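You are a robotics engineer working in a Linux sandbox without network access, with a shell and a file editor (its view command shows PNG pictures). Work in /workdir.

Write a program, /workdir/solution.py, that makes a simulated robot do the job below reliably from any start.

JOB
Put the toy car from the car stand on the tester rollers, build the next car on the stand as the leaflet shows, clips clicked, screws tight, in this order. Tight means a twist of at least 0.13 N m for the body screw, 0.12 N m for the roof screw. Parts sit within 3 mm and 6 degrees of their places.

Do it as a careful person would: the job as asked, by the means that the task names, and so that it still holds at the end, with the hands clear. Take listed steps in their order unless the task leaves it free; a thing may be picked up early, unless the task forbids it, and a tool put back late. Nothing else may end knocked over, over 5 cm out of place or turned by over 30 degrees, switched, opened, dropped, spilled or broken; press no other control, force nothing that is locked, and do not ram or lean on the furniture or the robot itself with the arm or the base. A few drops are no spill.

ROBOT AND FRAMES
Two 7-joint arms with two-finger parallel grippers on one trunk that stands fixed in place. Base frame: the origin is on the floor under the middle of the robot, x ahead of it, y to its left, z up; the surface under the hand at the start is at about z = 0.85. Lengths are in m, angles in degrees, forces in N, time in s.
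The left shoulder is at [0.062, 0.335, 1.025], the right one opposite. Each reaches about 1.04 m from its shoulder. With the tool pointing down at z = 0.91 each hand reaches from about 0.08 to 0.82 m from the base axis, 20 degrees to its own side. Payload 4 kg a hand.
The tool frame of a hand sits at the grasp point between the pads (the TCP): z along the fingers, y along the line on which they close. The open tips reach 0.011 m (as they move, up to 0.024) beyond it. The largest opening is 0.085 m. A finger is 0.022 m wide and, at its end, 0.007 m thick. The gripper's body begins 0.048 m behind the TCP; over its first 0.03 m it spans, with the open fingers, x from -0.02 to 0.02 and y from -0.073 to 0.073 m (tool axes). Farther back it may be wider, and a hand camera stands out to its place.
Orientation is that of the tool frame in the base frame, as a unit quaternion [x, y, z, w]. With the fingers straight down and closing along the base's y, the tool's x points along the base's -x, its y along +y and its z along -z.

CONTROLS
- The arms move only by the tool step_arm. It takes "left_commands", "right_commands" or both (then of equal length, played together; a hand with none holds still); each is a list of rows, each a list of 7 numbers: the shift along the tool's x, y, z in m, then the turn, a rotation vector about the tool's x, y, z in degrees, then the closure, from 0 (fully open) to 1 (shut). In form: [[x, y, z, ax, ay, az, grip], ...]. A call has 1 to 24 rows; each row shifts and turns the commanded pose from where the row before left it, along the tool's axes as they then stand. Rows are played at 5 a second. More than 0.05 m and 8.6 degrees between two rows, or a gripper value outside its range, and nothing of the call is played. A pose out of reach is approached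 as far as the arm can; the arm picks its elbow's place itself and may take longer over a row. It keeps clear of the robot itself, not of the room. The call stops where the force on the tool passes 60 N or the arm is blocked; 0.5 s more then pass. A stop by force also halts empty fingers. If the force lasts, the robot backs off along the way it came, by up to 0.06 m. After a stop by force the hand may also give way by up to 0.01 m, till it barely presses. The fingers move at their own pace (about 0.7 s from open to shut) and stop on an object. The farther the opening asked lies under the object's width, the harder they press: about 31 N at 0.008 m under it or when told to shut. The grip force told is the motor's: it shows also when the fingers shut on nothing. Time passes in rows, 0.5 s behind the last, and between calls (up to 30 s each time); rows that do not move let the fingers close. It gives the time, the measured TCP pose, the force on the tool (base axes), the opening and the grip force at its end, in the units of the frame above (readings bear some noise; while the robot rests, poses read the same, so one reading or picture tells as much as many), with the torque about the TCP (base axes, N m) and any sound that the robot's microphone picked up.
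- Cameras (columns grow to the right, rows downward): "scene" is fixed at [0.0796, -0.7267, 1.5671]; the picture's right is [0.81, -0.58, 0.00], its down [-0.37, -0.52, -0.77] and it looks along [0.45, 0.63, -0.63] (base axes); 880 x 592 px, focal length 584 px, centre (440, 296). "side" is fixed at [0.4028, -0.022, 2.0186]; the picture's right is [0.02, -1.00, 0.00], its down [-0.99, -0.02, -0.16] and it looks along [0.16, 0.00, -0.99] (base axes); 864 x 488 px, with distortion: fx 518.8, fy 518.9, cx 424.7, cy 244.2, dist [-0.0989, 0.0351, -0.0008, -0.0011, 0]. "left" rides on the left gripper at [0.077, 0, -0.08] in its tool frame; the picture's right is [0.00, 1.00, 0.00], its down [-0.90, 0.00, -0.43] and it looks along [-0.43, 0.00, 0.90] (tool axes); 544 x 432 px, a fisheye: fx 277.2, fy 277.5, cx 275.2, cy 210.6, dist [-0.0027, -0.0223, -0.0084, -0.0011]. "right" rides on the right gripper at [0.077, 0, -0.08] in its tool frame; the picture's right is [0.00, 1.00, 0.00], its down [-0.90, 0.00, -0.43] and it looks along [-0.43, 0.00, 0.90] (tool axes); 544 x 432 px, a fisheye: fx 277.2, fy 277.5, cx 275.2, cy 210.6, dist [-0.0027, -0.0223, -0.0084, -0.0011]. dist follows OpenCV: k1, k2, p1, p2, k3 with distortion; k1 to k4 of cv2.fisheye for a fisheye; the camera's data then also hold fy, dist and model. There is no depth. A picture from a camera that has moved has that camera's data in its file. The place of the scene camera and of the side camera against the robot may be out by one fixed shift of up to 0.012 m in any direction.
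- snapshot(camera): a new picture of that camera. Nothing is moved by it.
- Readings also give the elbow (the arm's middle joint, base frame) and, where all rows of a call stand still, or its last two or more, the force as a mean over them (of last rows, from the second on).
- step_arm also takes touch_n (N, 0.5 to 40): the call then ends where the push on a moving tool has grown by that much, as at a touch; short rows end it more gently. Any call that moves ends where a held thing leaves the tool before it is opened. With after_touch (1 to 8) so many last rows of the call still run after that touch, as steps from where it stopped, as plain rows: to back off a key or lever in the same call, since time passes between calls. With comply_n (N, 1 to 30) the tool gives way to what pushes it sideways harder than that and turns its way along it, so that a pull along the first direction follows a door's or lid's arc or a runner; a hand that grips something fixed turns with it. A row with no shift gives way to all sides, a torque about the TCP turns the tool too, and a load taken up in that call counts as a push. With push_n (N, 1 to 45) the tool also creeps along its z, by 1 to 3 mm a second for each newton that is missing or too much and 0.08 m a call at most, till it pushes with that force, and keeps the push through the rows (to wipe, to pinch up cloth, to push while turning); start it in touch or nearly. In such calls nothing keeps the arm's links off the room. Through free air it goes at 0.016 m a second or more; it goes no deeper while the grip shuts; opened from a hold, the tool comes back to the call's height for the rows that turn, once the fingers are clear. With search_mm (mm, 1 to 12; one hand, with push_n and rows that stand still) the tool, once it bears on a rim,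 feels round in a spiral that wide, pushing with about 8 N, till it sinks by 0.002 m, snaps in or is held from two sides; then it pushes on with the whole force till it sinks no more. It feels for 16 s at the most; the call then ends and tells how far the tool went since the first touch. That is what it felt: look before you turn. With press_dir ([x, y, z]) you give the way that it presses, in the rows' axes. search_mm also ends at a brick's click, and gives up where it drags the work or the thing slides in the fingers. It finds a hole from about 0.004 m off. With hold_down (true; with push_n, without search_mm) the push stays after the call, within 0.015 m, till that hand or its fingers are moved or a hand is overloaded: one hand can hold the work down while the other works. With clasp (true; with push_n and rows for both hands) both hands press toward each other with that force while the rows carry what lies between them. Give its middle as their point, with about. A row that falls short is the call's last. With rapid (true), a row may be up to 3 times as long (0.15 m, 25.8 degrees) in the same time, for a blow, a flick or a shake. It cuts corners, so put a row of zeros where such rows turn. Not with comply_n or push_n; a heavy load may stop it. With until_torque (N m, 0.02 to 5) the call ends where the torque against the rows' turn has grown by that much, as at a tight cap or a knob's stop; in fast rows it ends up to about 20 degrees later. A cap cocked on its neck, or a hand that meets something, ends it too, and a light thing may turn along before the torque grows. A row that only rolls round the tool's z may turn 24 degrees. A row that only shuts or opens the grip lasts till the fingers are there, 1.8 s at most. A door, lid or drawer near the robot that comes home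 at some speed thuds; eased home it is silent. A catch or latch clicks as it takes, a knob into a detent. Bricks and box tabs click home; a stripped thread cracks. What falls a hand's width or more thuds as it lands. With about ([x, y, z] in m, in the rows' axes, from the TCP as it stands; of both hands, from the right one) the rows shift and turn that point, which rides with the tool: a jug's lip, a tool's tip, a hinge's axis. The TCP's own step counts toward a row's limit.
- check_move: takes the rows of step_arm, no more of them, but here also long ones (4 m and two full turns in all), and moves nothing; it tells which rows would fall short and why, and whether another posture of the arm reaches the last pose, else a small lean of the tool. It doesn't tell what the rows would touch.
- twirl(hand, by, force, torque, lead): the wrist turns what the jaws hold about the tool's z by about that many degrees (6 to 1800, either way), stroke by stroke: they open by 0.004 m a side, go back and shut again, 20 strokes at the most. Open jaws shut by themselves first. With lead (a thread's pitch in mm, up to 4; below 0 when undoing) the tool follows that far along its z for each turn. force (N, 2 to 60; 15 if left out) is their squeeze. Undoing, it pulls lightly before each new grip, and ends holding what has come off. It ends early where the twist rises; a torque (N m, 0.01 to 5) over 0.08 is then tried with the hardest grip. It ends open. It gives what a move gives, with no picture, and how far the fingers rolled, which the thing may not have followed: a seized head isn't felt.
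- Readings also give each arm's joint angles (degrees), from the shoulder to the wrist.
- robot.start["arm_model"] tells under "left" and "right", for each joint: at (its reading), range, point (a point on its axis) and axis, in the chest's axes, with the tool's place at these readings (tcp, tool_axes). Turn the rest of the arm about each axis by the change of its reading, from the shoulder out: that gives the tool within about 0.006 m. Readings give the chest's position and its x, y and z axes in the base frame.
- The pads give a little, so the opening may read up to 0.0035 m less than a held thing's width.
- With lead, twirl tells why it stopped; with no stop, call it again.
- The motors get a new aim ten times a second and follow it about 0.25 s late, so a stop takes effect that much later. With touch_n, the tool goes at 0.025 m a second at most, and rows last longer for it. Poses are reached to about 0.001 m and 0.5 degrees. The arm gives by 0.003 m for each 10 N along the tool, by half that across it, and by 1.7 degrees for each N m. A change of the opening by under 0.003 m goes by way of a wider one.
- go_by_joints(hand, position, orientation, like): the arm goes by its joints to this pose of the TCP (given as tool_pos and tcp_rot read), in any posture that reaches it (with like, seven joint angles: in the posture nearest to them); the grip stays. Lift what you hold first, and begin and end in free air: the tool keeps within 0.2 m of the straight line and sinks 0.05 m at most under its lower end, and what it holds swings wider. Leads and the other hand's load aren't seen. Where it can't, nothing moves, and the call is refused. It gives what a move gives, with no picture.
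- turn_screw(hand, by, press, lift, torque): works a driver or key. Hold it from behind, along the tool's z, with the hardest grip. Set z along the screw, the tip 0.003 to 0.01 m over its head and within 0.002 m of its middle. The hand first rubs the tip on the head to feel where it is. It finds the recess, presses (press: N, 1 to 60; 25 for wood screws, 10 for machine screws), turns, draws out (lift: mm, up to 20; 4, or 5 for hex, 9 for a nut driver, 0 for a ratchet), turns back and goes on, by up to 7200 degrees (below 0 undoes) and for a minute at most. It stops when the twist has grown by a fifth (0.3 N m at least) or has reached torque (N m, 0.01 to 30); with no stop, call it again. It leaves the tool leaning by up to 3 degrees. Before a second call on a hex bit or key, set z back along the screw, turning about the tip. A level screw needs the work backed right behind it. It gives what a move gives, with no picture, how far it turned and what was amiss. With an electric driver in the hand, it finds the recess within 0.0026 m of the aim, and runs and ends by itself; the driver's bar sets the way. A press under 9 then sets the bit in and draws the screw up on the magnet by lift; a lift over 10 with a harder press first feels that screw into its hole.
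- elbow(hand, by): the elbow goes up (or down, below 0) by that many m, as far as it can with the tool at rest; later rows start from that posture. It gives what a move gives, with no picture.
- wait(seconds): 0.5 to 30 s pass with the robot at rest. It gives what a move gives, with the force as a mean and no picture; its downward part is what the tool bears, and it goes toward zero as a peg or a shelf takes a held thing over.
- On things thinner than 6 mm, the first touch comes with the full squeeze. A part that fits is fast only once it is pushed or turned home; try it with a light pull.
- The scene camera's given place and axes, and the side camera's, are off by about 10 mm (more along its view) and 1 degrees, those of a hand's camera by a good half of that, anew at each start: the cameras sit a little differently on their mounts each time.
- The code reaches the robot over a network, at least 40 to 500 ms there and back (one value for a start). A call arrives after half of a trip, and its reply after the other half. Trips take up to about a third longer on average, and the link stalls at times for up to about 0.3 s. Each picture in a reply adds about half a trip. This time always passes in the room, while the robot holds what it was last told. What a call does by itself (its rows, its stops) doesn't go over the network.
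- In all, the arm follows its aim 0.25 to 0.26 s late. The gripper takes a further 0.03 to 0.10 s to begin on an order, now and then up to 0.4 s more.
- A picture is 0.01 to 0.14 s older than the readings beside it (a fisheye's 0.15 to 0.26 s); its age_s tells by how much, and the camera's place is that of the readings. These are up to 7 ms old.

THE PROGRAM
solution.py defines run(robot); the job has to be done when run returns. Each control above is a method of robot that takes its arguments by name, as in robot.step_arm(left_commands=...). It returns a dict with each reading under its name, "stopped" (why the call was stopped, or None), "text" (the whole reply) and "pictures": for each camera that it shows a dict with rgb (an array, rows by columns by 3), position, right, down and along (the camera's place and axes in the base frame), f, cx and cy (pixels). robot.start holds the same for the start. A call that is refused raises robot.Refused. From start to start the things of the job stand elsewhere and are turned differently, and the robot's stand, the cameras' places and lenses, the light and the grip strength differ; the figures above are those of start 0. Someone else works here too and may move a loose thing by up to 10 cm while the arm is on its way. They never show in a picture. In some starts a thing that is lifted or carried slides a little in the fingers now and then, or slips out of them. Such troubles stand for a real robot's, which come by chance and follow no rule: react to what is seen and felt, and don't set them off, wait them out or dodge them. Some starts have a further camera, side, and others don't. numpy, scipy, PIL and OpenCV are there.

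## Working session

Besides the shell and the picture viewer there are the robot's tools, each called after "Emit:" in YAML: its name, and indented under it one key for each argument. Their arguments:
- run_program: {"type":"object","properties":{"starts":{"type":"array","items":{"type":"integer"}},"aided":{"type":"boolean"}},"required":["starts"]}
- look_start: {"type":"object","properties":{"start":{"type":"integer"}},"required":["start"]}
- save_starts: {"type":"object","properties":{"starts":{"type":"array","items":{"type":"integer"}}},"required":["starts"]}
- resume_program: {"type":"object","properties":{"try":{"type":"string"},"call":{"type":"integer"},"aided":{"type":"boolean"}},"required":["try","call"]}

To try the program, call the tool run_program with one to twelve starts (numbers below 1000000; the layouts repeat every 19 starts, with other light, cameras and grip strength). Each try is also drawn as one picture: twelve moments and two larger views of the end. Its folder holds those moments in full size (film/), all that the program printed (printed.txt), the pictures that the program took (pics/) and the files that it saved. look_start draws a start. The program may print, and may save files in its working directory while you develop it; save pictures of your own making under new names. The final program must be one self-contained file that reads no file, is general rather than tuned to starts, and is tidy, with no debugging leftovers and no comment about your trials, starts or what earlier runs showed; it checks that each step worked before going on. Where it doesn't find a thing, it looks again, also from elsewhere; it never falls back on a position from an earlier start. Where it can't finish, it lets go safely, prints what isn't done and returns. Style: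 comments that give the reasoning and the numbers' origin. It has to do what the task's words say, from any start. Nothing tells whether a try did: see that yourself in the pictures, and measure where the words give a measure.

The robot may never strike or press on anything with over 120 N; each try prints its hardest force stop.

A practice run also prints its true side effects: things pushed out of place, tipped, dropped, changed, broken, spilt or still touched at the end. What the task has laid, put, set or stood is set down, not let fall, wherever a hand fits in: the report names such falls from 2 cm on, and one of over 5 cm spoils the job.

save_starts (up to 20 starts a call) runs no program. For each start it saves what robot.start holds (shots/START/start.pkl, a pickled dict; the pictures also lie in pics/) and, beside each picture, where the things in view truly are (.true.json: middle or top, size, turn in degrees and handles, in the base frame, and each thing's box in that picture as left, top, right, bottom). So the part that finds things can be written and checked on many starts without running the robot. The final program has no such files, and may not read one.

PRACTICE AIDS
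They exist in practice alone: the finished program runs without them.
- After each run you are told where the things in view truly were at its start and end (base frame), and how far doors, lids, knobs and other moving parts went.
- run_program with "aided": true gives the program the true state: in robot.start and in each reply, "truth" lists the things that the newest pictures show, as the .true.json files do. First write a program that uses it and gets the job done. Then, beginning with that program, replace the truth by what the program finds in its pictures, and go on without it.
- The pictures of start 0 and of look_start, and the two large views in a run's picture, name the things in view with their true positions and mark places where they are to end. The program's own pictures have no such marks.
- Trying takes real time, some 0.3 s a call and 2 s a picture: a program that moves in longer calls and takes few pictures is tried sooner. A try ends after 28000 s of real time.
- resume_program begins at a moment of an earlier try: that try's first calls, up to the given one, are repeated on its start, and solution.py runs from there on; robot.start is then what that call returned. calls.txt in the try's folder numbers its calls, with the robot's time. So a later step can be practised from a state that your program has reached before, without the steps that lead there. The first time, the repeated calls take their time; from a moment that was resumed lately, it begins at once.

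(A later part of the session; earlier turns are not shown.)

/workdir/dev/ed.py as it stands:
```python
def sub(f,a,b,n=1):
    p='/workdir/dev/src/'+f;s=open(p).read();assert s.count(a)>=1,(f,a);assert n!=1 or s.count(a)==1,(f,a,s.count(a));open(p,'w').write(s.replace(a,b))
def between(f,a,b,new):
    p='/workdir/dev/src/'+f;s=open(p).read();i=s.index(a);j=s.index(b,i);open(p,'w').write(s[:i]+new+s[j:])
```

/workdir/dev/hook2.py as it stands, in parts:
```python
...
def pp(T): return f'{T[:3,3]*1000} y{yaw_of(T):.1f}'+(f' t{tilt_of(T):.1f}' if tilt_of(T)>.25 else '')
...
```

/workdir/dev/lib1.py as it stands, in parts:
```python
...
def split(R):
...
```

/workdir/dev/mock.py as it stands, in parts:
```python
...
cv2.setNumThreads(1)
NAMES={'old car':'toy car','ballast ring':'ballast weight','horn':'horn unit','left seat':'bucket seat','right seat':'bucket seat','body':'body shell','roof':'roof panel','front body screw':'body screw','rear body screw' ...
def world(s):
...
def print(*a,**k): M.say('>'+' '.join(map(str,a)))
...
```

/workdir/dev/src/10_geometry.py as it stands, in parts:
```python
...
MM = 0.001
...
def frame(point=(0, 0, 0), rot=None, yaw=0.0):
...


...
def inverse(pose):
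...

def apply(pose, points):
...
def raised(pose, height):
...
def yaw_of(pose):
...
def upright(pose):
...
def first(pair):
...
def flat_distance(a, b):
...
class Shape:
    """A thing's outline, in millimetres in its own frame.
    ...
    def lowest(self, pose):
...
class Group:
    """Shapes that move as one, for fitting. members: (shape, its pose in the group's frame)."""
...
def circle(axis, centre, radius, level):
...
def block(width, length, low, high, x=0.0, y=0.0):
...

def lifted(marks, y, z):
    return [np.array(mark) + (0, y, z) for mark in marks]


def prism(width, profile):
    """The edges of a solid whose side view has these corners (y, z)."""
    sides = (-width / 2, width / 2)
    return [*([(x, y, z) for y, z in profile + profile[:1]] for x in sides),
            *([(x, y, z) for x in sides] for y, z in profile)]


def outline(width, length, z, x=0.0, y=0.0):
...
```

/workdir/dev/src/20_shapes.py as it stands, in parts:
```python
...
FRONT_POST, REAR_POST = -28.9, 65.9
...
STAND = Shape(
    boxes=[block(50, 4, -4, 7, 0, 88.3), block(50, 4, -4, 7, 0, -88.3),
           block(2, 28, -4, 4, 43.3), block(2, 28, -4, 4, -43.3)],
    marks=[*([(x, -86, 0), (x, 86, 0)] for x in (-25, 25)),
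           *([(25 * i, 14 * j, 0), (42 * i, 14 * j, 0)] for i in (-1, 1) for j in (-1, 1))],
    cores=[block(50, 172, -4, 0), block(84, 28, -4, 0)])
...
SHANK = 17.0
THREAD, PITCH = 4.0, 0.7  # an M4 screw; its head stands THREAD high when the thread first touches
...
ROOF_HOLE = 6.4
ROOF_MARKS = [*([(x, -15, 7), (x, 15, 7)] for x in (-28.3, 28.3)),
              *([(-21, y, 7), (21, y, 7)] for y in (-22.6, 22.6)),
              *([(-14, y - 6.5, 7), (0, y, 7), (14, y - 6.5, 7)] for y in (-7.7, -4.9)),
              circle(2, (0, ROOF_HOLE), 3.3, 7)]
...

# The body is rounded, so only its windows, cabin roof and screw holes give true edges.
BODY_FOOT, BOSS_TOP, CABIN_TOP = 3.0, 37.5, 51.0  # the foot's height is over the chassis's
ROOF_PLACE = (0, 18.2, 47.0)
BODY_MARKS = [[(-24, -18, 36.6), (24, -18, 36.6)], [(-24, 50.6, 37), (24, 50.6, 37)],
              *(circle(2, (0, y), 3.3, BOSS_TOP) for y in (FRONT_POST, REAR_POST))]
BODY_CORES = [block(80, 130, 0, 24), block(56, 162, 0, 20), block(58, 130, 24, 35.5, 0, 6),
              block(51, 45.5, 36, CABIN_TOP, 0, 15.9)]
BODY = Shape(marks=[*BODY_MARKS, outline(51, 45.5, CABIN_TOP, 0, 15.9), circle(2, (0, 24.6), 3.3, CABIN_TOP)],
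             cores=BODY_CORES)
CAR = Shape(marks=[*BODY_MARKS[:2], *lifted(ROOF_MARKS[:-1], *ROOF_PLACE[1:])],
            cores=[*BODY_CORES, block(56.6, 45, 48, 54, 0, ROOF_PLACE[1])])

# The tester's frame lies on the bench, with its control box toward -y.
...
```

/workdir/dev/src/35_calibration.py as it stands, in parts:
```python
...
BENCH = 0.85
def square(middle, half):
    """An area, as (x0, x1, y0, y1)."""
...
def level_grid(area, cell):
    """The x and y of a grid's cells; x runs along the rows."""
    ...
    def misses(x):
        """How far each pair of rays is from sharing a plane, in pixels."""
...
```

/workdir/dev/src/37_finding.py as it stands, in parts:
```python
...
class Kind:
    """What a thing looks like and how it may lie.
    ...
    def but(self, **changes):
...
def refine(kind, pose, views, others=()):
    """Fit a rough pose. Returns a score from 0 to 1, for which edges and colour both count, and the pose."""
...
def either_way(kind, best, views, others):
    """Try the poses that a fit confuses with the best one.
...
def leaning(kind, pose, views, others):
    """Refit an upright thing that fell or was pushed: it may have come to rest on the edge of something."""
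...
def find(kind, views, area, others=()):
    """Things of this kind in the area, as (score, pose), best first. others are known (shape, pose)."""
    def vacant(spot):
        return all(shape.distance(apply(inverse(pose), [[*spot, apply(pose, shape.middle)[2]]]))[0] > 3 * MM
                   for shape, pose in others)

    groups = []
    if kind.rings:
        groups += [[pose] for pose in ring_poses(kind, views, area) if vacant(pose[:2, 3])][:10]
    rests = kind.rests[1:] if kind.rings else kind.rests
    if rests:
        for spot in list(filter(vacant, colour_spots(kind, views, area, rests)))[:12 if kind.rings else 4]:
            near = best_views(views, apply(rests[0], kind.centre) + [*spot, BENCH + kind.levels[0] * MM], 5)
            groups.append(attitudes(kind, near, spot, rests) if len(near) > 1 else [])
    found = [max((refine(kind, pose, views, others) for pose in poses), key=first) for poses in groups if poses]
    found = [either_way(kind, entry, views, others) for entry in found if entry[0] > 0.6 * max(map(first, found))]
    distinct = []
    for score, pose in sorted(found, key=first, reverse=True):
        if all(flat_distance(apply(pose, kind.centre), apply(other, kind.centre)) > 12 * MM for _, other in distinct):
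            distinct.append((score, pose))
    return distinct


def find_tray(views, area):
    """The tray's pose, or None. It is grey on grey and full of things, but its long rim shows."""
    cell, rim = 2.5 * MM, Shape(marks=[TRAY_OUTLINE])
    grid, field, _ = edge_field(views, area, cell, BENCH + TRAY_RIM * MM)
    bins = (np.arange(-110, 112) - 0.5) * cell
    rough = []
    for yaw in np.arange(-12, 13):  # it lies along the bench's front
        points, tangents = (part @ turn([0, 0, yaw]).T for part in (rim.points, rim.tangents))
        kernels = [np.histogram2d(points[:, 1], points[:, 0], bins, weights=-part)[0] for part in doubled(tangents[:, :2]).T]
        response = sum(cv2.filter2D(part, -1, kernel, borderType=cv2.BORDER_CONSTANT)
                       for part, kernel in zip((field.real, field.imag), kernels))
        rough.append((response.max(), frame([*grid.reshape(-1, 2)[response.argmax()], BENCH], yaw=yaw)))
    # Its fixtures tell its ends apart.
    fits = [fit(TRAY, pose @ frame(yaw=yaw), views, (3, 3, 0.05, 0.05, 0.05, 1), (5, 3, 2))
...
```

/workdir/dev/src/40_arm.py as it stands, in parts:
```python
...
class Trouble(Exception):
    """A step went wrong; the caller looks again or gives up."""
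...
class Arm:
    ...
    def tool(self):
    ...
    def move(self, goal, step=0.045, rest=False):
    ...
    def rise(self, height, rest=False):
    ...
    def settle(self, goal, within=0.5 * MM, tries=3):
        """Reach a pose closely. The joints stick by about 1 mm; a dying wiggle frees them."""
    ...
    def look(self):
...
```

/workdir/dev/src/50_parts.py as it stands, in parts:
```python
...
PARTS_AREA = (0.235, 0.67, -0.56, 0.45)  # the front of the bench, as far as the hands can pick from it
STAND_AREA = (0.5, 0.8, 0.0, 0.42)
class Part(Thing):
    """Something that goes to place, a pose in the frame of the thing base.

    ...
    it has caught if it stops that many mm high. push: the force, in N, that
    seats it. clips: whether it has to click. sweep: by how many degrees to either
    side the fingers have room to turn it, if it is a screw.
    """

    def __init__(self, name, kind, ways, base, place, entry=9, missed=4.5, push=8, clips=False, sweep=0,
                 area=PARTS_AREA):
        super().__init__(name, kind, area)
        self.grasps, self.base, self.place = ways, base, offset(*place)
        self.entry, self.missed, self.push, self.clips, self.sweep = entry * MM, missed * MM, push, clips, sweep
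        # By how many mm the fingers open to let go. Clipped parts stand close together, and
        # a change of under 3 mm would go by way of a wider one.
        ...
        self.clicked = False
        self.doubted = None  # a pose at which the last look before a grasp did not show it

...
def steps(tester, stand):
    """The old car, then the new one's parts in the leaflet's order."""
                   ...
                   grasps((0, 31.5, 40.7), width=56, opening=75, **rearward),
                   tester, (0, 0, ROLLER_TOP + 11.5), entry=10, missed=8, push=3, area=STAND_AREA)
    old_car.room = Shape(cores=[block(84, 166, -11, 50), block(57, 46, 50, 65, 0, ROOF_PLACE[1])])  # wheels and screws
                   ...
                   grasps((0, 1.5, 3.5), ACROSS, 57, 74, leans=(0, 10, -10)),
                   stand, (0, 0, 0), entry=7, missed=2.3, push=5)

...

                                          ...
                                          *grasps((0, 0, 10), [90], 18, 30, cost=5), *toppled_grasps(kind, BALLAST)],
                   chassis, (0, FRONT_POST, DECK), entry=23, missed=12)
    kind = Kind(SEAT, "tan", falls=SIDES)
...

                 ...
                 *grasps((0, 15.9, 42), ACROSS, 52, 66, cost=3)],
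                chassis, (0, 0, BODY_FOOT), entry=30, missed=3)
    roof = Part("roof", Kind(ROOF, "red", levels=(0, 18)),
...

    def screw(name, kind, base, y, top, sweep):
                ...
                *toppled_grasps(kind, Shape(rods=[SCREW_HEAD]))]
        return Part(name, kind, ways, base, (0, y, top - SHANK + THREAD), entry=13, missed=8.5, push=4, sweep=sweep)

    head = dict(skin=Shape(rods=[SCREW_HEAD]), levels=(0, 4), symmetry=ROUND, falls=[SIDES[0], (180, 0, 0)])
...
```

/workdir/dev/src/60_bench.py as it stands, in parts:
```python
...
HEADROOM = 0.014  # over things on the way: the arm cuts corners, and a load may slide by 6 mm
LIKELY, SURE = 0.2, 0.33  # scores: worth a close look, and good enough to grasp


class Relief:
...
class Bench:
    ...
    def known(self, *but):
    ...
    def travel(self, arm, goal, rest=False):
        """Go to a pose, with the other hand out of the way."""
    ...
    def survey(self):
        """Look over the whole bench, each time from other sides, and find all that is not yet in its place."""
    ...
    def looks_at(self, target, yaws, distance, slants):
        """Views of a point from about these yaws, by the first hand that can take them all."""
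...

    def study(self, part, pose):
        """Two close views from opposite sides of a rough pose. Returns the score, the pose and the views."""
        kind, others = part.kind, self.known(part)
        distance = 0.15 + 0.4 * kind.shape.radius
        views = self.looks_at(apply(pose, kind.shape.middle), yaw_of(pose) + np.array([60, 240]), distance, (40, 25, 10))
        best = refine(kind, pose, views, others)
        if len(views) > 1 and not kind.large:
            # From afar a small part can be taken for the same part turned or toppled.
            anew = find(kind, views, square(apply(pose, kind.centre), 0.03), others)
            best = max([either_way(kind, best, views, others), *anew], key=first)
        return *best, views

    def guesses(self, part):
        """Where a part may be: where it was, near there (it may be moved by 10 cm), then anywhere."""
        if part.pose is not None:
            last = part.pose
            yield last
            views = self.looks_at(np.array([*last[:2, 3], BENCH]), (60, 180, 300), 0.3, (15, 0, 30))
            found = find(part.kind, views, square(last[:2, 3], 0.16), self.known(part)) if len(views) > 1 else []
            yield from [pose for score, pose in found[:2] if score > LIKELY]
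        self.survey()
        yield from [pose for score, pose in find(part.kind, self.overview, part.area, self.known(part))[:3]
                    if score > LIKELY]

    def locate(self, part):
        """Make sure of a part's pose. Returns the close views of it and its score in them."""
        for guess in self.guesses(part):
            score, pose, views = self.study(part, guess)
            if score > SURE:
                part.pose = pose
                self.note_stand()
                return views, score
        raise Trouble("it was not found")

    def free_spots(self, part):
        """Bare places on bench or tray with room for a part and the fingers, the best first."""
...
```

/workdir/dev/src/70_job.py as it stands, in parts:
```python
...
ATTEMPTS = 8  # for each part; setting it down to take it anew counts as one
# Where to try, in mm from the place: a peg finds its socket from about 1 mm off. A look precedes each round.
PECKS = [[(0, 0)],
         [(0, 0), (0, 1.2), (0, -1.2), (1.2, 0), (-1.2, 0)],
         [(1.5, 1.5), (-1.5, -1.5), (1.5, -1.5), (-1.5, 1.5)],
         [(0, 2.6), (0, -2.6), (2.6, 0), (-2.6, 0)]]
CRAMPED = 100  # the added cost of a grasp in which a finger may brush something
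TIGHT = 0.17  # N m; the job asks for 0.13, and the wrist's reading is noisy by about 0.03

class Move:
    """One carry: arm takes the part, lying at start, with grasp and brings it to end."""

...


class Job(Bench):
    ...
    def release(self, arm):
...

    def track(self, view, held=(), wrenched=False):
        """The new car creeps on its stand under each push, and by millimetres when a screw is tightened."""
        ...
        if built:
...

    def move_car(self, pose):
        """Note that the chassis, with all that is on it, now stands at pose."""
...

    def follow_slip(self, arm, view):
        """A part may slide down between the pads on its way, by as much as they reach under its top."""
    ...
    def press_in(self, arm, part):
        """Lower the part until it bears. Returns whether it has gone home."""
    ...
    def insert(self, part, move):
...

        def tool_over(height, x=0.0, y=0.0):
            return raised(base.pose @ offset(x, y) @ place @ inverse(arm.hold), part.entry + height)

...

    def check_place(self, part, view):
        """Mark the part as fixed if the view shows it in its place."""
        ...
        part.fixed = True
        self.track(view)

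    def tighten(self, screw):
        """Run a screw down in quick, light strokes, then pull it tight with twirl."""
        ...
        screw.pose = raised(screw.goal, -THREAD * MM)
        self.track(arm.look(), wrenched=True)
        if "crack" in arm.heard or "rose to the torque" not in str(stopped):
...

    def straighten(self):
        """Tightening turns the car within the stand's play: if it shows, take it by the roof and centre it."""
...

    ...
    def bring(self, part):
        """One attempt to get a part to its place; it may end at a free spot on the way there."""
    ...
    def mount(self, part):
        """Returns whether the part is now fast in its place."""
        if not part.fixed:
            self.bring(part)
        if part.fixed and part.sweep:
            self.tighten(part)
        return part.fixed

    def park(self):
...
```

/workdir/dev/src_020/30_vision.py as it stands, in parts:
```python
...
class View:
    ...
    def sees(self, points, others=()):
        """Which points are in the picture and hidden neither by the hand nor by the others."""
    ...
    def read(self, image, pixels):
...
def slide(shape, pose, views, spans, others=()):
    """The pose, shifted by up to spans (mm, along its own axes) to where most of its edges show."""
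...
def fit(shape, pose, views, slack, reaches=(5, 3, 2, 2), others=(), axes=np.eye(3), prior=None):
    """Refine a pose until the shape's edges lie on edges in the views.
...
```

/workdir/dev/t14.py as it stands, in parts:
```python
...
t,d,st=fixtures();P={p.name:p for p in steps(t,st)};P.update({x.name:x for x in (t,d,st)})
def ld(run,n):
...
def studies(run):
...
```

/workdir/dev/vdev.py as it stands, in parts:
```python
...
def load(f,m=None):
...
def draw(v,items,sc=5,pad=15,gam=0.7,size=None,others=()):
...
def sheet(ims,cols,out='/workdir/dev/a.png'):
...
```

View /workdir/dev/a.png

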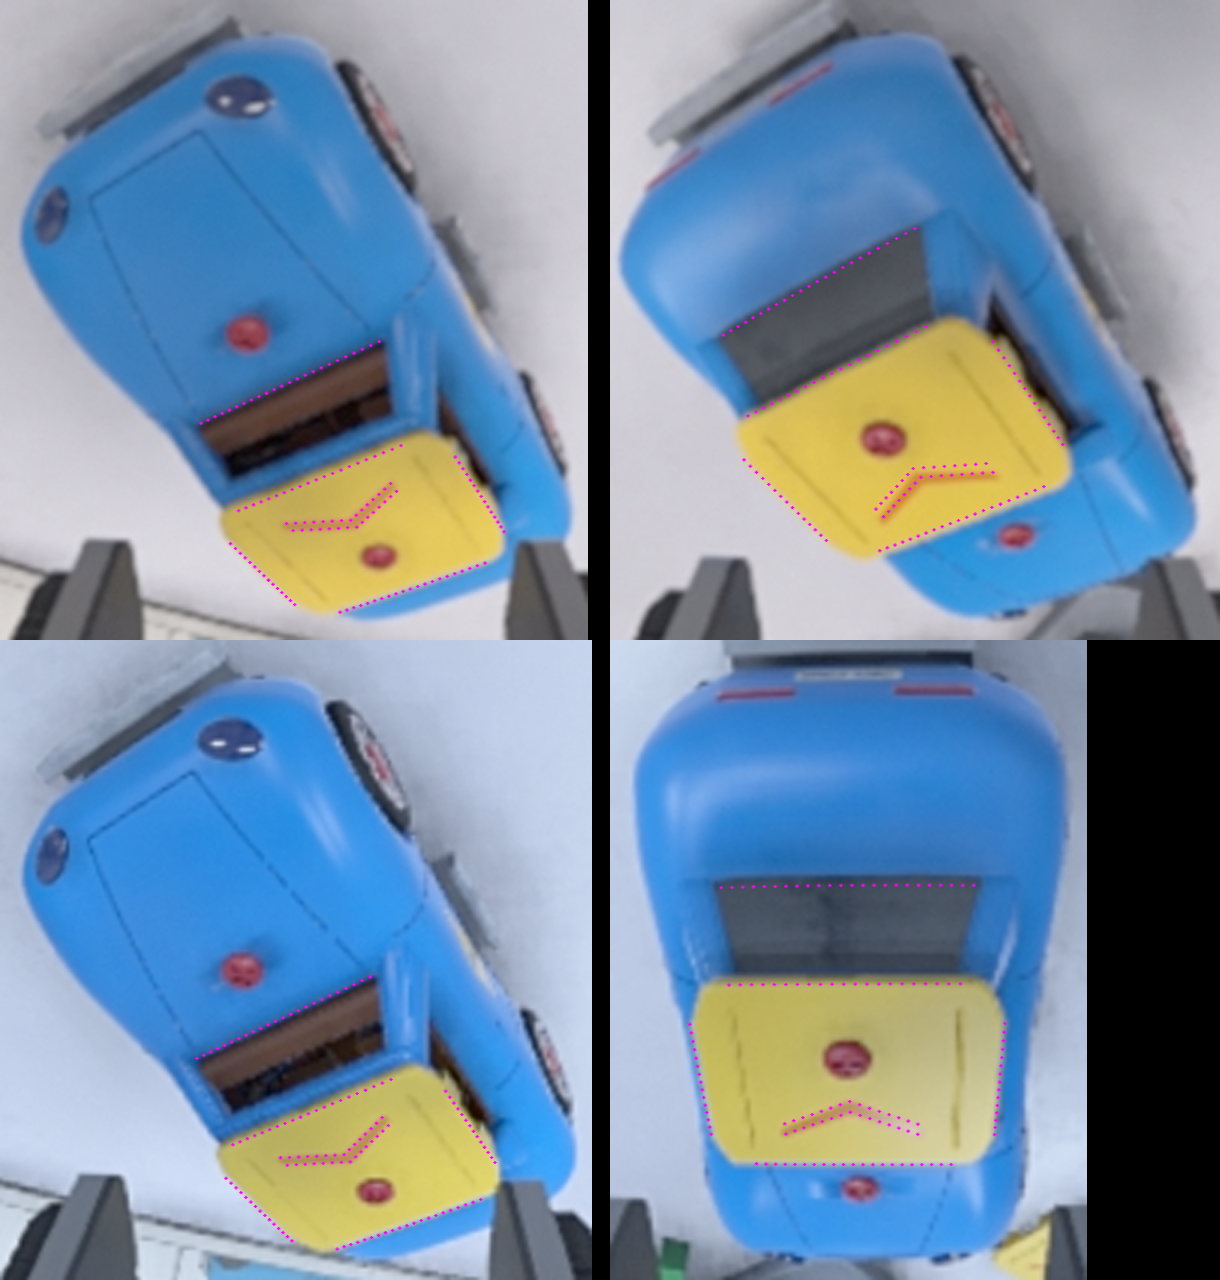

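```bash
cd /workdir; cat > dev/t16.py <<'E'
exec(open('/workdir/dev/t14.py').read().split("if __name__")[0])
data=[]
for run in sorted(glob.glob('runs/020_*')):
    run=run[5:]
    for name,s,T,tl,sn,tr in studies(run):
        if name=='old car':
            V=[ld(run,n) for n in sn];t=V[0].d['truth'];t=t['things'] if isinstance(t,dict) else t
            c=[x for x in t if x['name']=='toy car'][0]['centre'];data.append((frame([c[0],c[1],.8903],yaw=-35),V,T));break
def car(yf,zf,yr,zr,y0,zt,hw,hl,r,zs,zb):
    return Shape(marks=[[(-24,yf,zf),(24,yf,zf)],[(-24,yr,zr),(24,yr,zr)],*([(x,y0-15,zt),(x,y0+15,zt)] for x in(-hw,hw)),*([(-21,y0+y,zt),(21,y0+y,zt)] for y in(-hl,hl)),circle(2,(0,24.6),r,zs),circle(2,(0,FRONT_POST),r,zb)],cores=[*BODY_CORES,block(55,44,48,zt,0,18.2)])
def sc(x):
    S=car(*x);return np.mean([fit(S,T,V,(.4,.4,.4,.1,.1,.3),(3,2))[1] for T,V,_ in data])
x=np.array([-18,36.6,50.6,37,18.2,54,28.3,22.6,3.6,55,38.5]);b=sc(x);print(b,np.mean([fit(CAR,T,V,(.4,.4,.4,.1,.1,.3),(3,2))[1] for T,V,_ in data]))
for st in(.6,.6,.3):
    for i in range(len(x)):
        for d in(st,-st):
            y=x.copy();y[i]+=d;s=sc(y)
            if s>b+.001: b,x=s,y;break
    print(x,b,flush=True)
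S=car(*x)
for skin in (Shape(cores=BODY_CORES[:3]),Shape(cores=[block(68,130,8,24),block(50,156,6,20),block(50,50,24,32,0,-45)])):
  k=Kind(S,'blue',skin,(36,44))
  print([(round(r[0],2),((inverse(T)@r[1])[:3,3]*1000).round(1).tolist()) for T,V,E in data for r in [refine(k,E,V)]])
E
python3 dev/t16.py
```

```text
0.5403061631538177 0.5765775248243158
[-18.   37.2  51.2  36.4  17.6  54.6  28.3  23.2   3.   54.4  38.5] 0.7884770852764214
[-18.   37.2  51.2  35.8  17.6  54.6  28.3  23.2   3.   54.4  38.5] 0.7898001606900669
[-17.7  37.2  51.2  35.8  17.6  54.6  28.3  23.5   3.   54.4  38.5] 0.8110077102379948
[(np.float64(0.57), [0.3, -0.1, -1.4]), (np.float64(0.56), [-0.0, -0.3, -0.9]), (np.float64(0.59), [0.4, 0.0, -0.7]), (np.float64(0.57), [0.2, -0.4, -0.7]), (np.float64(0.57), [-0.0, -0.1, -1.1]), (np.float64(0.58), [0.3, -0.1, -0.9]), (np.float64(0.55), [-0.1, -0.1, -0.5]), (np.float64(0.58), [0.2, -0.4, -0.6])]
[(np.float64(0.59), [0.3, -0.1, -1.4]), (np.float64(0.59), [-0.0, -0.3, -0.9]), (np.float64(0.62), [0.4, 0.0, -0.7]), (np.float64(0.61), [0.2, -0.4, -0.7]), (np.float64(0.61), [-0.0, -0.1, -1.1]), (np.float64(0.62), [0.3, -0.1, -0.9]), (np.float64(0.59), [-0.1, -0.1, -0.5]), (np.float64(0.6), [0.2, -0.4, -0.6])]
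```

```bash
cd /workdir; python3 - <<'E'
exec(open('dev/ed.py').read())
sub('20_shapes.py','''CAR = Shape(marks=[*BODY_MARKS[:2], *lifted(ROOF_MARKS[:-1], *ROOF_PLACE[1:])],
            cores=[*BODY_CORES, block(56.6, 45, 48, 54, 0, ROOF_PLACE[1])])
''','''CAR = Shape(marks=[[(-24, -17.7, 36.5), (24, -17.7, 36.5)], [(-24, 51.2, 35.6), (24, 51.2, 35.6)],
                   *([(x, 2.6, 54), (x, 32.6, 54)] for x in (-28.3, 28.3)),
                   *([(-21, y, 54), (21, y, 54)] for y in (-5.8, 41)),
                   circle(2, (0, 24.6), 3, 54), circle(2, (0, FRONT_POST), 3, 38)],
            cores=[*BODY_CORES, block(55, 44, 48, 54, 0, ROOF_PLACE[1])])
''')
between('10_geometry.py','def lifted(','def prism(','')
between('20_shapes.py','ROOF_MARKS = [','# The body is rounded','''ROOF = Shape(marks=[*([(x, -15, 7), (x, 15, 7)] for x in (-28.3, 28.3)),
                    *([(-21, y, 7), (21, y, 7)] for y in (-22.6, 22.6)),
                    *([(-14, y - 6.5, 7), (0, y, 7), (14, y - 6.5, 7)] for y in (-7.7, -4.9)),
                    circle(2, (0, ROOF_HOLE), 3.3, 7)],
             cores=[block(56.6, 45, 4.5, 7), block(56.6, 30, 0, 7)])

''')
between('20_shapes.py','BODY_MARKS = [','BODY_CORES = ','')
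sub('20_shapes.py','''BODY = Shape(marks=[*BODY_MARKS, outline(51, 45.5, CABIN_TOP, 0, 15.9), circle(2, (0, 24.6), 3.3, CABIN_TOP)],
''','''BODY = Shape(marks=[[(-24, -18, 36.6), (24, -18, 36.6)], [(-24, 50.6, 37), (24, 50.6, 37)],
                    *(circle(2, (0, y), 3.3, BOSS_TOP) for y in (FRONT_POST, REAR_POST)),
                    outline(51, 45.5, CABIN_TOP, 0, 15.9), circle(2, (0, 24.6), 3.3, CABIN_TOP)],
''')
E
cat > dev/t16.py <<'E'
exec(open('/workdir/dev/t14.py').read().split("if __name__")[0])
for run in sorted(glob.glob('runs/020_*')):
    run=run[5:]
    for name,s,T,tl,sn,tr in studies(run):
        if name=='old car':
            V=[ld(run,n) for n in sn];t=V[0].d['truth'];t=t['things'] if isinstance(t,dict) else t
            c=[x for x in t if x['name']=='toy car'][0]['centre'];G=frame([c[0],c[1],.8903],yaw=-35)
            k=P[name].kind;r=refine(k,T,V)
            S=[ld(run,int(f[-8:-4])) for f in sorted(glob.glob(f'runs/{run}/v*.pkl'))[:22]]
            S=[v for v in S if v.d['side']=='left']
            for v in S: v.mount(V[0].d['mount'] if V[0].d['side']=='left' else v.d['mount'])
            f=find(k,S,STAND_AREA)
            print(round(r[0],2),pp(inverse(G)@r[1]),'|',[(round(s,2),pp(inverse(G)@p)) for s,p in f[:2]]);break
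E
python3 dev/t16.py; grep -n "TRACK\|tighten\|twirl\|==" runs/020_start51/log.txt | sed -n '/front body/,$p' | cut -c1-170 | head -24
```

```text
0.56 [ 0.26  0.06 -0.86] yaw -0.04 tilt 0.07 | [(np.float64(0.55), '[-0.1  -0.19 -0.67] yaw -0.02 tilt 0.09')]
0.56 [ 0.   -0.23 -0.3 ] yaw 0.06 tilt 0.05 | [(np.float64(0.5), '[ 0.73 -0.09 -0.12] yaw 0.44 tilt 0.01')]
0.58 [ 0.42  0.08 -0.18] yaw -0.09 tilt 0.04 | [(np.float64(0.5), '[0.3  0.17 0.17] yaw 0.52 tilt 0.01')]
0.55 [ 0.14 -0.32 -0.12] yaw -0.13 tilt 0.02 | [(np.float64(0.56), '[ 0.11 -0.18  0.3 ] yaw 0.20 tilt 0.02')]
0.56 [ 0.01 -0.02 -0.47] yaw -0.06 tilt 0.06 | [(np.float64(0.55), '[-0.24 -0.3  -0.67] yaw -0.00 tilt 0.04')]
0.56 [ 0.3  -0.02 -0.32] yaw -0.01 tilt 0.01 | [(np.float64(0.55), '[ 0.45 -0.49  0.01] yaw 0.06 tilt 0.11')]
0.53 [-0.16 -0.02  0.07] yaw 0.06 tilt 0.03 | [(np.float64(0.58), '[-0.05 -0.09  0.09] yaw 0.14 tilt 0.05')]
0.56 [ 0.18 -0.32 -0.11] yaw -0.13 tilt 0.06 | [(np.float64(0.55), '[ 0.08 -0.3   0.22] yaw -0.02 tilt 0.06')]
585:== front body screw at #391 931s real 1500
609:  TRACK q0.65 moved [-0.1 -0.6] -0.3 <true-est [-0.5  0.9  0.2] y1 t0>
619:  TRACK q0.68 moved [-0.4 -0.7] 0.9 <true-est [-0.9  1.   0.2] y-0 t0>
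647:#441 1129s l twirl {'by': 56, 'force': 15, 'torque': 0.17, 'lead': 0.7} [618.3 265.5 957.3] y-127.0 [0.1 0.3] F [0.5, 0.6, 0.3] Tz -0.03 w 22.3 0.0 J [ -5  40 -22  67
651:  TRACK q0.46 moved [-1.2  3.2] -0.5 <true-est [ 1.4 -0.2  0.2] y-4 t0>
652:== rear body screw at #444 1132s real 1775
675:  TRACK q0.48 moved [0.1 0.3] 0.9 <true-est [ 1.2 -0.6  0.2] y-5 t0>
685:  TRACK q0.47 moved [-0.4  0.4] -0.5 <true-est [ 1.7 -1.   0.2] y-4 t0>
719:  TRACK q0.48 moved [0.8 0. ] 0.2 <true-est [ 1.6 -0.4  0.2] y-4 t0>
747:  TRACK q0.47 moved [-0.4 -0.2] -0.1 <true-est [ 2.  -0.2  0.2] y-4 t0>
801:  TRACK q0.47 moved [-0.2 -0. ] 0.0 <true-est [ 2.2 -0.1  0.2] y-4 t0>
811:  TRACK q0.50 moved [-0.2  0.1] -0.2 <true-est [ 2.4 -0.2  0.2] y-4 t0>
843:  TRACK q0.48 moved [0.1 0.3] -0.3 <true-est [ 2.3 -0.6  0.2] y-4 t0>
871:  TRACK q0.47 moved [0.2 0.1] -0.0 <true-est [ 2.1 -0.7  0.2] y-4 t0>
923:  TRACK q0.47 moved [ 0.  -0.1] 0.2 <true-est [ 2.1 -0.6  0.2] y-4 t0>
933:  TRACK q0.47 moved [ 0.2 -0.1] -0.1 <true-est [ 1.8 -0.5  0.2] y-4 t0>
962:  TRACK q0.49 moved [ 0.  -0.1] -0.0 <true-est [ 1.8 -0.3  0.2] y-4 t0>
990:  TRACK q0.52 moved [-0.3  0. ] -0.0 <true-est [ 2.1 -0.4  0.2] y-4 t0>
1046:  TRACK q0.50 moved [0.1 0.2] -0.1 <true-est [1.4 0.2 0.2] y-5 t0>
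1056:  TRACK q0.49 moved [-0.4  0.1] -0.5 <true-est [1.8 0.1 0.2] y-4 t0>
1088:  TRACK q0.48 moved [0.1 0.3] 0.0 <true-est [ 1.7 -0.2  0.2] y-4 t0>
1113:  TRACK q0.45 moved [ 0.2 -0.3] 0.1 <true-est [1.5 0.1 0.2] y-5 t0>
1167:  TRACK q0.48 moved [-0.1  0.3] 0.0 <true-est [ 1.7 -0.1  0.2] y-5 t0>
1177:  TRACK q0.46 moved [-0.  -0.1] -0.2 <true-est [ 1.7 -0.   0.2] y-4 t0>
```

```bash
cd /workdir; cat > dev/t17.py <<'E'
exec(open('/workdir/dev/t14.py').read().split("if __name__")[0])
names=[p.name for p in steps(t,st)]
for run in sorted(glob.glob('runs/020_*')):
    run=run[5:];cnt=0
    for f in sorted(glob.glob(f'runs/{run}/v*.pkl')):
        d=pickle.load(open(f,'rb'))
        if not d['state'] or not d['state']['body'][1] or not(d['by'][-1] in('look',)) or d['by'][-2] not in('tighten','straighten','insert'): continue
        if d['by'][-2]=='insert' and not d['load']: continue
        cnt+=1
        if cnt>8: break
        v=ld(run,int(f[-8:-4]));S=d['state'];ch=S['chassis'][0]
        built=[n for n in names[names.index('body'):] if S[n][1]]
        poses={n:S[n][0] for n in built}
        if d['by'][-2]=='tighten': poses[built[-1]]=raised(poses[built[-1]],-.004)
        car=Group([(P[n].shape,inverse(ch)@poses[n]) for n in built]);held=[(P[d['load']].shape,v.tool@d['hold'])] if d['load'] else []
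        t0=time.time();starts=[ch]+[slide(car,ch@frame(yaw=y),[v],(3,6,0),held) for y in range(-9,10,3)]
        fits=sorted([fit(car,p,[v],(2,2,.1,.05,.05,1.5),(4,3,2,2),held) for p in starts],key=second,reverse=True)
        tr=d['truth'];tr=tr['things'] if isinstance(tr,dict) else tr;x=[x for x in tr if x['name']=='body shell']
        B=fits[0][0]@inverse(ch)@poses['body'];err=((np.array(x[0]['centre'])-apply(B,BODY.middle))@B[:3,:3]*1000).round(1) if x else None
        other=[q for p,q in fits if abs(yaw_of(inverse(p)@fits[0][0]))>2 or flat_distance(p[:3,3],fits[0][0][:3,3])>.002]
        print(run[-2:],d['by'][-2][:5],len(built),f'q{fits[0][1]:.2f} next {max(other,default=0):.2f}',(inverse(ch)@fits[0][0])[:2,3].round(4)*1000,f'{yaw_of(inverse(ch)@fits[0][0]):.1f} err',err,x and round(x[0]['yaw']-yaw_of(B),1),f'{time.time()-t0:.1f}s')
E
python3 dev/t17.py
```

```text
(no output)
```

```bash
cd /workdir; python3 -c "
import pickle,glob
for f in sorted(glob.glob('runs/020_start52/v*.pkl'))[-8:]:
    d=pickle.load(open(f,'rb'));print(d['by'],d['load'])"; sed -i "s/ or not(d\['by'\]\[-1\] in('look',)) or/ or/; s/d\['by'\]\[-2\]/d['by'][-1]/g" dev/t17.py; python3 dev/t17.py
```

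```text
['persist', 'mount', 'bring', 'insert'] roof
['persist', 'mount', 'bring', 'insert'] None
['g', 'study', 'looks_at', 'look_from'] None
['g', 'study', 'looks_at', 'look_from'] None
['mount', 'bring', 'pick', 'look_from'] None
['persist', 'mount', 'bring', 'insert'] roof screw
['persist', 'mount', 'bring', 'insert'] None
['g', 'persist', 'mount', 'tighten'] None
51 inser 1 q0.65 next 0.40 [-0.  -0.6] -0.1 err [-0.6  0.9  0.2] 0.4 0.2s
51 tight 2 q0.67 next 0.38 [0.7 2.3] -4.0 err [-0.6  0.6  0.2] -0.3 0.3s
51 inser 2 q0.62 next 0.60 [1.2 1.6] -5.1 err [ 0.3 -1.9  0.2] 1.4 0.2s
51 inser 2 q0.64 next 0.48 [2. 1.] -4.2 err [-0.6 -1.6  0.2] -0.5 0.2s
51 inser 2 q0.65 next 0.48 [2.8 0.9] -3.8 err [-0.2 -1.4  0.2] -0.4 0.2s
51 inser 2 q0.62 next 0.56 [1.3 0.7] -4.7 err [ 0.4 -1.1  0.2] 0.3 0.1s
51 inser 2 q0.64 next 0.49 [ 1.6 -1. ] -4.6 err [0.4 0.9 0.2] 0.3 0.1s
51 inser 2 q0.65 next 0.50 [2.3 1. ] -3.7 err [-0.  -1.2  0.2] -0.7 0.1s
52 inser 1 q0.69 next 0.40 [ 0.5 -0.1] -0.1 err [-0.6  0.6  0.1] 0.4 0.1s
52 tight 2 q0.56 next 0.42 [-0.6  3. ] 0.6 err [-0.6  0.7  0.1] 0.3 0.1s
52 inser 2 q0.61 next 0.60 [-0.3  2.6] -2.4 err [-0.1 -1.9  0.2] 2.9 0.1s
52 tight 3 q0.58 next 0.49 [-0.7  1. ] -1.7 err [0.2 0.9 0.2] -1.3 0.2s
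52 inser 3 q0.82 next 0.67 [-1.1 -0.6] -0.7 err [1.3 1.5 0.2] -0.5 0.2s
52 inser 4 q0.65 next 0.46 [-0.3  0. ] -0.5 err [0.4 1.3 0.2] -0.7 0.2s
52 tight 5 q0.63 next 0.45 [ 0.4 -2.1] -2.7 err [-0.3  1.   0.2] -0.2 0.2s
53 inser 1 q0.86 next 0.49 [-0.2 -0.2] -0.3 err [0.1 0.3 0.2] 0.0 0.2s
53 tight 2 q0.56 next 0.42 [-0.9 -0.5] 0.0 err [0.6 1.4 0.1] 0.6 0.1s
53 inser 2 q0.61 next 0.57 [-0.1  2. ] -2.0 err [ 0.8 -0.6  0.2] 2.7 0.1s
53 tight 3 q0.61 next 0.53 [0.4 0.3] -0.3 err [0.4 0.7 0.2] 0.7 0.2s
53 inser 3 q0.65 next 0.61 [-0.1  0.1] -0.1 err [0.5 0.6 0.2] 0.7 0.2s
53 inser 4 q0.68 next 0.42 [-0.1 -0.1] 0.0 err [-0.2  1.5  0.2] 0.0 0.2s
53 tight 5 q0.61 next 0.41 [ 1.1 -1.1] -3.8 err [-0.2  1.4  0.2] 0.5 0.2s
53 strai 5 q0.72 next 0.40 [0.6 0.1] -0.0 err [-0.   0.6  0.2] -0.1 0.3s
54 inser 1 q0.88 next 0.62 [-0.2 -0.1] -0.4 err [-0.1  0.5  0.2] -0.1 0.2s
54 tight 2 q0.62 next 0.42 [ 0.9 -2.5] -2.5 err [0.  1.5 0.2] 0.1 0.2s
54 inser 2 q0.64 next 0.63 [0.7 2.4] -0.3 err [-0.6 -0.9  0.2] 0.5 0.2s
54 tight 3 q0.59 next 0.53 [0.9 1.8] 0.4 err [1.  0.4 0.2] -0.2 0.2s
54 inser 3 q0.81 next 0.63 [-0.5 -0.2] -0.4 err [1.5 0.7 0.2] 0.1 0.2s
54 inser 4 q0.67 next 0.44 [-0.6 -0.1] -0.6 err [0.6 1.4 0.2] 0.5 0.3s
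54 tight 5 q0.62 next 0.41 [-0.4 -1.5] -1.6 err [0.6 0.6 0.2] 0.1 0.3s
54 strai 5 q0.70 next 0.47 [ 0.3 -0.3] -0.4 err [0.8 0.7 0.2] 0.5 0.3s
55 inser 1 q0.57 next 0.36 [ 0.3 -0.3] -0.1 err [-0.4  0.8  0.2] 0.6 0.2s
55 tight 2 q0.61 next 0.41 [-1.   2.5] -1.9 err [-0.1  0.6  0.2] -0.2 0.3s
55 inser 2 q0.70 next 0.49 [0.5 2.3] -0.7 err [-0.6 -1.9  0.2] 0.5 0.1s
55 tight 3 q0.62 next 0.50 [ 0.7 -0.9] -1.3 err [-0.1  0.2  0.2] -0.6 0.2s
55 inser 3 q0.73 next 0.66 [ 0.1 -0.5] -0.0 err [-0.2  0.7  0.2] -0.7 0.2s
55 inser 4 q0.61 next 0.49 [-0.1  0.1] 0.1 err [0.1 0.9 0.2] -0.1 0.3s
55 tight 5 q0.62 next 0.41 [1.6 0.2] 1.7 err [-0.6  0.7  0.2] 0.3 0.3s
55 strai 5 q0.67 next 0.41 [0.3 0.1] 0.1 err [-0.4  1.   0.2] -0.3 0.2s
56 inser 1 q0.68 next 0.38 [ 0.1 -0.2] 0.1 err [-0.3  1.3  0.1] -0.3 0.1s
56 tight 2 q0.53 next 0.37 [0.  0.8] -1.4 err [0.3 1.  0.2] 0.3 0.1s
56 inser 2 q0.61 next 0.31 [-0.2 -0.1] 0.3 err [0.6 1.  0.2] 0.2 0.2s
56 tight 3 q0.60 next 0.51 [-0.3 -1.6] -1.1 err [0.2 1.2 0.2] -0.0 0.3s
56 inser 3 q0.71 next 0.62 [ 0.1 -0.2] 0.2 err [0.2 1.3 0.2] -0.2 0.2s
56 inser 4 q0.65 next 0.50 [-0.7  0.3] -0.2 err [0.2 0.6 0.2] -0.2 0.2s
56 tight 5 q0.59 next 0.45 [-0.6  1. ] -2.5 err [0.2 1.  0.2] -0.5 0.2s
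56 strai 5 q0.66 next 0.40 [0.2 0.9] -0.1 err [0.3 0.5 0.2] 0.2 0.2s
```

```bash
cd /workdir; cat > /tmp/p.py <<'E'
import numpy as np
rng=np.random.default_rng(0)
g=np.arange(-4,4.01,.25);S=np.stack(np.meshgrid(g,g),-1).reshape(-1,2)
def nxt(m,pw,w,k):
    o=(1+(S**2).sum(1))**-pw
    for p in m: o=o*(1-k*np.exp(-((S-p)**2).sum(1)/w))
    return S[o.argmax()]
def sim(pw,w,k,r=.6,unit=.6,sd=.6):
    N=[]
    for i in range(1500):
        d=rng.normal(0,sd if rng.random()<.85 else 1.3,2);m=[]
        for n in range(1,40):
            p=nxt(m,pw,w,k)*unit+rng.normal(0,.4,2)
            if np.linalg.norm(p-d+rng.normal(0,.15,2))<r: break
            m.append(p/unit)
        N.append(n)
    N=np.array(N);return f'mean {N.mean():.2f} >6 {(N>6).mean():.3f} >12 {(N>12).mean():.3f} >18 {(N>18).mean():.3f}'
for pw,w,k in[(1.5,.7,.95),(1,1,.95),(1,1.5,.95),(.5,1,.9),(.7,1.5,.9),(1,2,.9),(1,2,.99),(1.5,2,.95)]: print(pw,w,k,sim(pw,w,k))
E
python3 /tmp/p.py
```

```text
1.5 0.7 0.95 mean 7.34 >6 0.328 >12 0.171 >18 0.101
1 1 0.95 mean 6.47 >6 0.288 >12 0.143 >18 0.076
1 1.5 0.95 mean 7.00 >6 0.285 >12 0.147 >18 0.100
0.5 1 0.9 mean 6.68 >6 0.281 >12 0.140 >18 0.093
0.7 1.5 0.9 mean 7.63 >6 0.305 >12 0.167 >18 0.119
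1 2 0.9 mean 7.89 >6 0.287 >12 0.177 >18 0.143
1 2 0.99 mean 8.14 >6 0.313 >12 0.192 >18 0.140
1.5 2 0.95 mean 7.27 >6 0.301 >12 0.163 >18 0.111
```

```bash
cd /workdir; python3 - <<'E'
exec(open('dev/ed.py').read())
# find: heights and twins
sub('37_finding.py','''    def vacant(spot):
        return all(shape.distance(apply(inverse(pose), [[*spot, apply(pose, shape.middle)[2]]]))[0] > 3 * MM
                   for shape, pose in others)
''','''    height = BENCH + np.mean(kind.levels) * MM + kind.centre[2]

    def vacant(spot):
        return all(shape.distance(apply(inverse(pose), [[*spot, max(height, apply(pose, shape.middle)[2])]]))[0] > 3 * MM
                   for shape, pose in others)
''')
between('37_finding.py','    distinct = []','def find_tray','''    return distinct(kind, found, [pose for shape, pose in others if shape is kind.shape])


def distinct(kind, found, taken=()):
    """The finds, best first, without those that lie where a better one or a taken pose does."""
    kept = [(None, pose) for pose in taken]
    for score, pose in sorted(found, key=first, reverse=True):
        if all(flat_distance(apply(pose, kind.centre), apply(other, kind.centre)) > 12 * MM for _, other in kept):
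            kept.append((score, pose))
    return kept[len(taken):]


''')
sub('50_parts.py','''        self.doubted = None  # a pose''','''        self.upset = False  # whether an attempt at it has gone wrong
        self.doubted = None  # a pose''')
sub('50_parts.py','''seats it. clips: whether it has to click. sweep: by how many degrees to either
    side the fingers have room to turn it, if it is a screw.''','''seats it. play: from how many mm off it finds its way in. clips: whether it has
    to click. sweep: by how many degrees to either side the fingers have room to
    turn it, if it is a screw.''')
sub('50_parts.py','''push=8, clips=False, sweep=0,
                 area=PARTS_AREA):''','''push=8, play=0.9, clips=False,
                 sweep=0, area=PARTS_AREA):''')
sub('50_parts.py','''        self.entry, self.missed, self.push, self.clips, self.sweep = entry * MM, missed * MM, push, clips, sweep
''','''        self.entry, self.missed, self.push, self.play = entry * MM, missed * MM, push, play * MM
        self.clips, self.sweep = clips, sweep
''')
sub('50_parts.py','entry=10, missed=8, push=3, area','entry=10, missed=8, push=3, play=3, area')
sub('50_parts.py','entry=7, missed=2.3, push=5)','entry=7, missed=2.3, push=5, play=1.5)')
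sub('50_parts.py','entry=23, missed=12)','entry=23, missed=12, play=0.6)')
sub('50_parts.py','entry=30, missed=3)','entry=30, missed=3, play=1.2)')
sub('50_parts.py','''        return Part(name, kind, ways, base, (0, y, top - SHANK + THREAD), entry=13, missed=8.5, push=4, sweep=sweep)''','''        return Part(name, kind, ways, base, (0, y, top - SHANK + THREAD),
                    entry=13, missed=8.5, push=4, play=1.2, sweep=sweep)''')

between('60_bench.py','    def study(self','    def locate(','''    def study(self, part, pose):
        """Two close views from opposite sides of a rough pose. Returns the score, the pose and the views."""
        kind, others = part.kind, self.known(part)
        level = (kind.shape.lowest(pose) - BENCH) / MM
        if not kind.levels[0] - 2 < level < kind.levels[1] + 2:
            kind = kind.but(levels=(max(level - 6, 0), max(level + 6, 4)))
        distance = 0.15 + 0.4 * kind.shape.radius
        views = self.looks_at(apply(pose, kind.shape.middle), yaw_of(pose) + np.array([60, 240]), distance, (40, 25, 10))
        best = refine(kind, pose, views, others)
        if len(views) > 1 and not kind.large:
            # From afar a small part can be taken for the same part turned or toppled.
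            anew = find(kind, views, square(apply(pose, kind.centre), 0.03), others)
            best = max([either_way(kind, best, views, others), *anew], key=first)
        if part.upset and upright(best[1]):
            best = leaning(kind, best[1], views, others)
        return *best, views

    def likely_poses(self, part, views, area):
        """Poses worth a close look, the best first. A part that fell may lie on top of something."""
        kinds = [part.kind, *(part.kind.but(levels=levels, tilt=4) for levels in PERCHES if part.upset)]
        found = [(score * (1 if kind is part.kind else 0.85), pose) for kind in kinds if len(views) > 1
                 for score, pose in find(kind, views, area, self.known(part))]
        return [pose for score, pose in distinct(part.kind, found)[:3] if score > LIKELY]

    def guesses(self, part):
        """Where a part may be: where it was, near there (it may be moved by 10 cm), then anywhere."""
        if part.pose is not None:
            last = part.pose
            yield last
            views = self.looks_at(np.array([*last[:2, 3], BENCH]), (60, 180, 300), 0.3, (15, 0, 30))
            yield from self.likely_poses(part, views, square(last[:2, 3], 0.16))
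        self.survey()
        yield from self.likely_poses(part, self.overview, part.area)

''')
sub('60_bench.py','''LIKELY, SURE = 0.2, 0.33  # scores: worth a close look, and good enough to grasp
''','''LIKELY, SURE = 0.2, 0.33  # scores: worth a close look, and good enough to grasp
PERCHES = [(4, 28), (28, 52), (52, 92)]  # levels in mm: the tray's rim and rests, stand and chassis, the body
''')

between('70_job.py','# Where to try, in mm','CRAMPED =','''PECKS = (2, 4, 4, 4)  # how often a part is lowered onto its place after each look
''')
sub('70_job.py','''class Move:''','''def next_peck(misses, play):
    """Where to lower a part next: near its place as seen, but not where it has already caught."""
    spots = level_grid(square((0, 0), 4), 0.25).reshape(-1, 2)
    odds = 1 / (1 + (spots ** 2).sum(1))
    for miss in misses:
        odds *= 1 - 0.95 * np.exp(-((spots - miss / play) ** 2).sum(1))
    return spots[odds.argmax()] * play


class Move:''')
between('70_job.py','    def track(self','    def move_car(','''    def track(self, views, held=(), jolted=False):
        """The new car creeps on its stand under each push; a jolt may turn it by all its play, 7 degrees."""
        built = [part for part in self.parts[1:] if part.fixed]
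        if self.roof.base in built:
            built = built[built.index(self.roof.base):]  # the body hides the rest
        if built:
            car = Group([(part.shape, inverse(self.chassis.pose) @ part.pose) for part in built])
            turned = (slide(car, self.chassis.pose @ frame(yaw=yaw), views, (3, 6, 0), held) for yaw in range(-9, 10, 3))
            fits = [fit(car, pose, views, (2, 2, 0.1, 0.05, 0.05, 1.5), (4, 3, 2, 2), held)
                    for pose in (self.chassis.pose, *(turned if jolted else ()))]
            self.move_car(max(fits, key=second)[0])

    def look_at_car(self):
        pose = self.chassis.pose
        self.track(self.looks_at(apply(pose, (0, 0.01, 0.03)), yaw_of(pose) + np.array([60, 240]), 0.18, (25, 10, 40)),
                   jolted=True)

''')
between('70_job.py','        def tool_over(height','    def check_place(','''        def tool_over(height, aside=(0, 0)):
            return raised(base.pose @ frame([*aside, 0]) @ place @ inverse(arm.hold), part.entry + height)

        arm.heard, misses = "", []
        self.travel(arm, tool_over(0.014), rest=True)
        for pecks in PECKS:
            view = arm.look()
            self.follow_slip(arm, view)
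            self.track([view], [(part.shape, view.tool @ arm.hold)])
            for _ in range(pecks):
                arm.settle(tool_over(3 * MM, next_peck(misses, part.play)), 0.4 * MM)
                if self.press_in(arm, part):
                    self.release(arm)
                    part.pose = base.pose @ place
                    return self.check_place(part, arm.look())
                misses.append((inverse(base.pose) @ arm.tool @ arm.hold - place)[:2, 3])
                arm.rise(max(3 * MM, tool_over(3 * MM)[2, 3] - arm.tool[2, 3]))
            arm.move(tool_over(0.014), step=0.015, rest=True)
        raise Trouble("it did not go in")

''')
sub('70_job.py','        self.track(view)\n','        self.track([view])\n')
sub('70_job.py','self.track(arm.look(), wrenched=True)','self.track([arm.look()], jolted=True)',2)
sub('70_job.py','''        if not part.fixed:
            self.bring(part)
        if part.fixed and part.sweep:
            self.tighten(part)
        return part.fixed
''','''        if part.upset and self.chassis.fixed:
            self.look_at_car()
        try:
            if not part.fixed:
                self.bring(part)
            if part.fixed and part.sweep:
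                self.tighten(part)
        except Trouble:
            part.upset = True
            raise
        return part.fixed
''')
E
sed -n '/def let_go/,/def bring/p' dev/src/70_job.py; grep -n "def \|STAND" dev/src/60_bench.py | head -50
```

```text
    def let_go(self, arm):
        """After trouble: put back what the hand still holds, and lift it clear."""
        with contextlib.suppress(Trouble):
            if arm.holding:
                self.set_down(arm, self.origin)
        with contextlib.suppress(Trouble):
            if arm.holding:
                # There is no way back: set it on whatever is under it.
                arm.feel(arm.aim[2, 3] - BENCH, 3, 0.004)
                self.release(arm)
        with contextlib.suppress(Trouble):
            if arm.load:
                part, arm.load, lost = arm.load, None, arm.tool @ arm.hold
                fell_back = flat_distance(lost[:3, 3], self.origin[:3, 3]) < 0.015
                part.pose = self.origin if fell_back else levelled(lost, BENCH)
                arm.open_to(arm.width + 0.01)
            if arm.aim[2, 3] < 1.0:
                arm.move(arm.drawn_in(raised(arm.aim, 0.04)), step=0.015)

    def bring(self, part):
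29:    def __init__(self, points, floor, margin):
35:    def cells(self, points):
38:    def over(self, arm, way, cloud):
53:    def __init__(self, robot):
63:    def known(self, *but):
66:    def obstacles(self, *but, also=()):
70:    def over_bench(self, spot):
73:    def route(self, arm, goal):
75:        points = self.obstacles(arm.load, also=[(BACK_ROW, self.tray), (STAND, self.stand.pose)])
90:    def travel(self, arm, goal, rest=False):
108:    def look_from(self, arm, pose):
112:    def survey(self):
134:    def take_stock(self):
151:    def note_stand(self):
159:        elif car.pose is not None and abs(car.pose[2, 3] - STAND_TOP - BODY_FOOT * MM) < 4 * MM:
161:                self.stand.pose = levelled(car.pose, STAND_TOP)
163:    def looks_at(self, target, yaws, distance, slants):
167:        def nearest(arm, yaw):
184:    def study(self, part, pose):
201:    def likely_poses(self, part, views, area):
208:    def guesses(self, part):
218:    def locate(self, part):
228:    def free_spots(self, part):
```

```bash
cd /workdir; cat > dev/t15.py <<'E'
exec(open('/workdir/dev/t14.py').read().split("if __name__")[0])
ims=[]
for run in ['020_start54','020_start52']:
  for f in sorted(glob.glob(f'runs/{run}/v*.pkl')):
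    d=pickle.load(open(f,'rb'))
    if d['state'] and d['state']['stand'][0] is not None and d['state']['old car'][1] and not d['state']['motor axle'][1]:
        v=ld(run,int(f[-8:-4]));T=d['state']['stand'][0]
        if v.sees(T[:3,3])[0] and np.linalg.norm(v.eye-T[:3,3])<.42: ims.append(draw(v,[(STAND,T)],size=480,pad=30))
print(len(ims));sheet(ims[:6],3)
E
python3 dev/t15.py
```

```text
8
```

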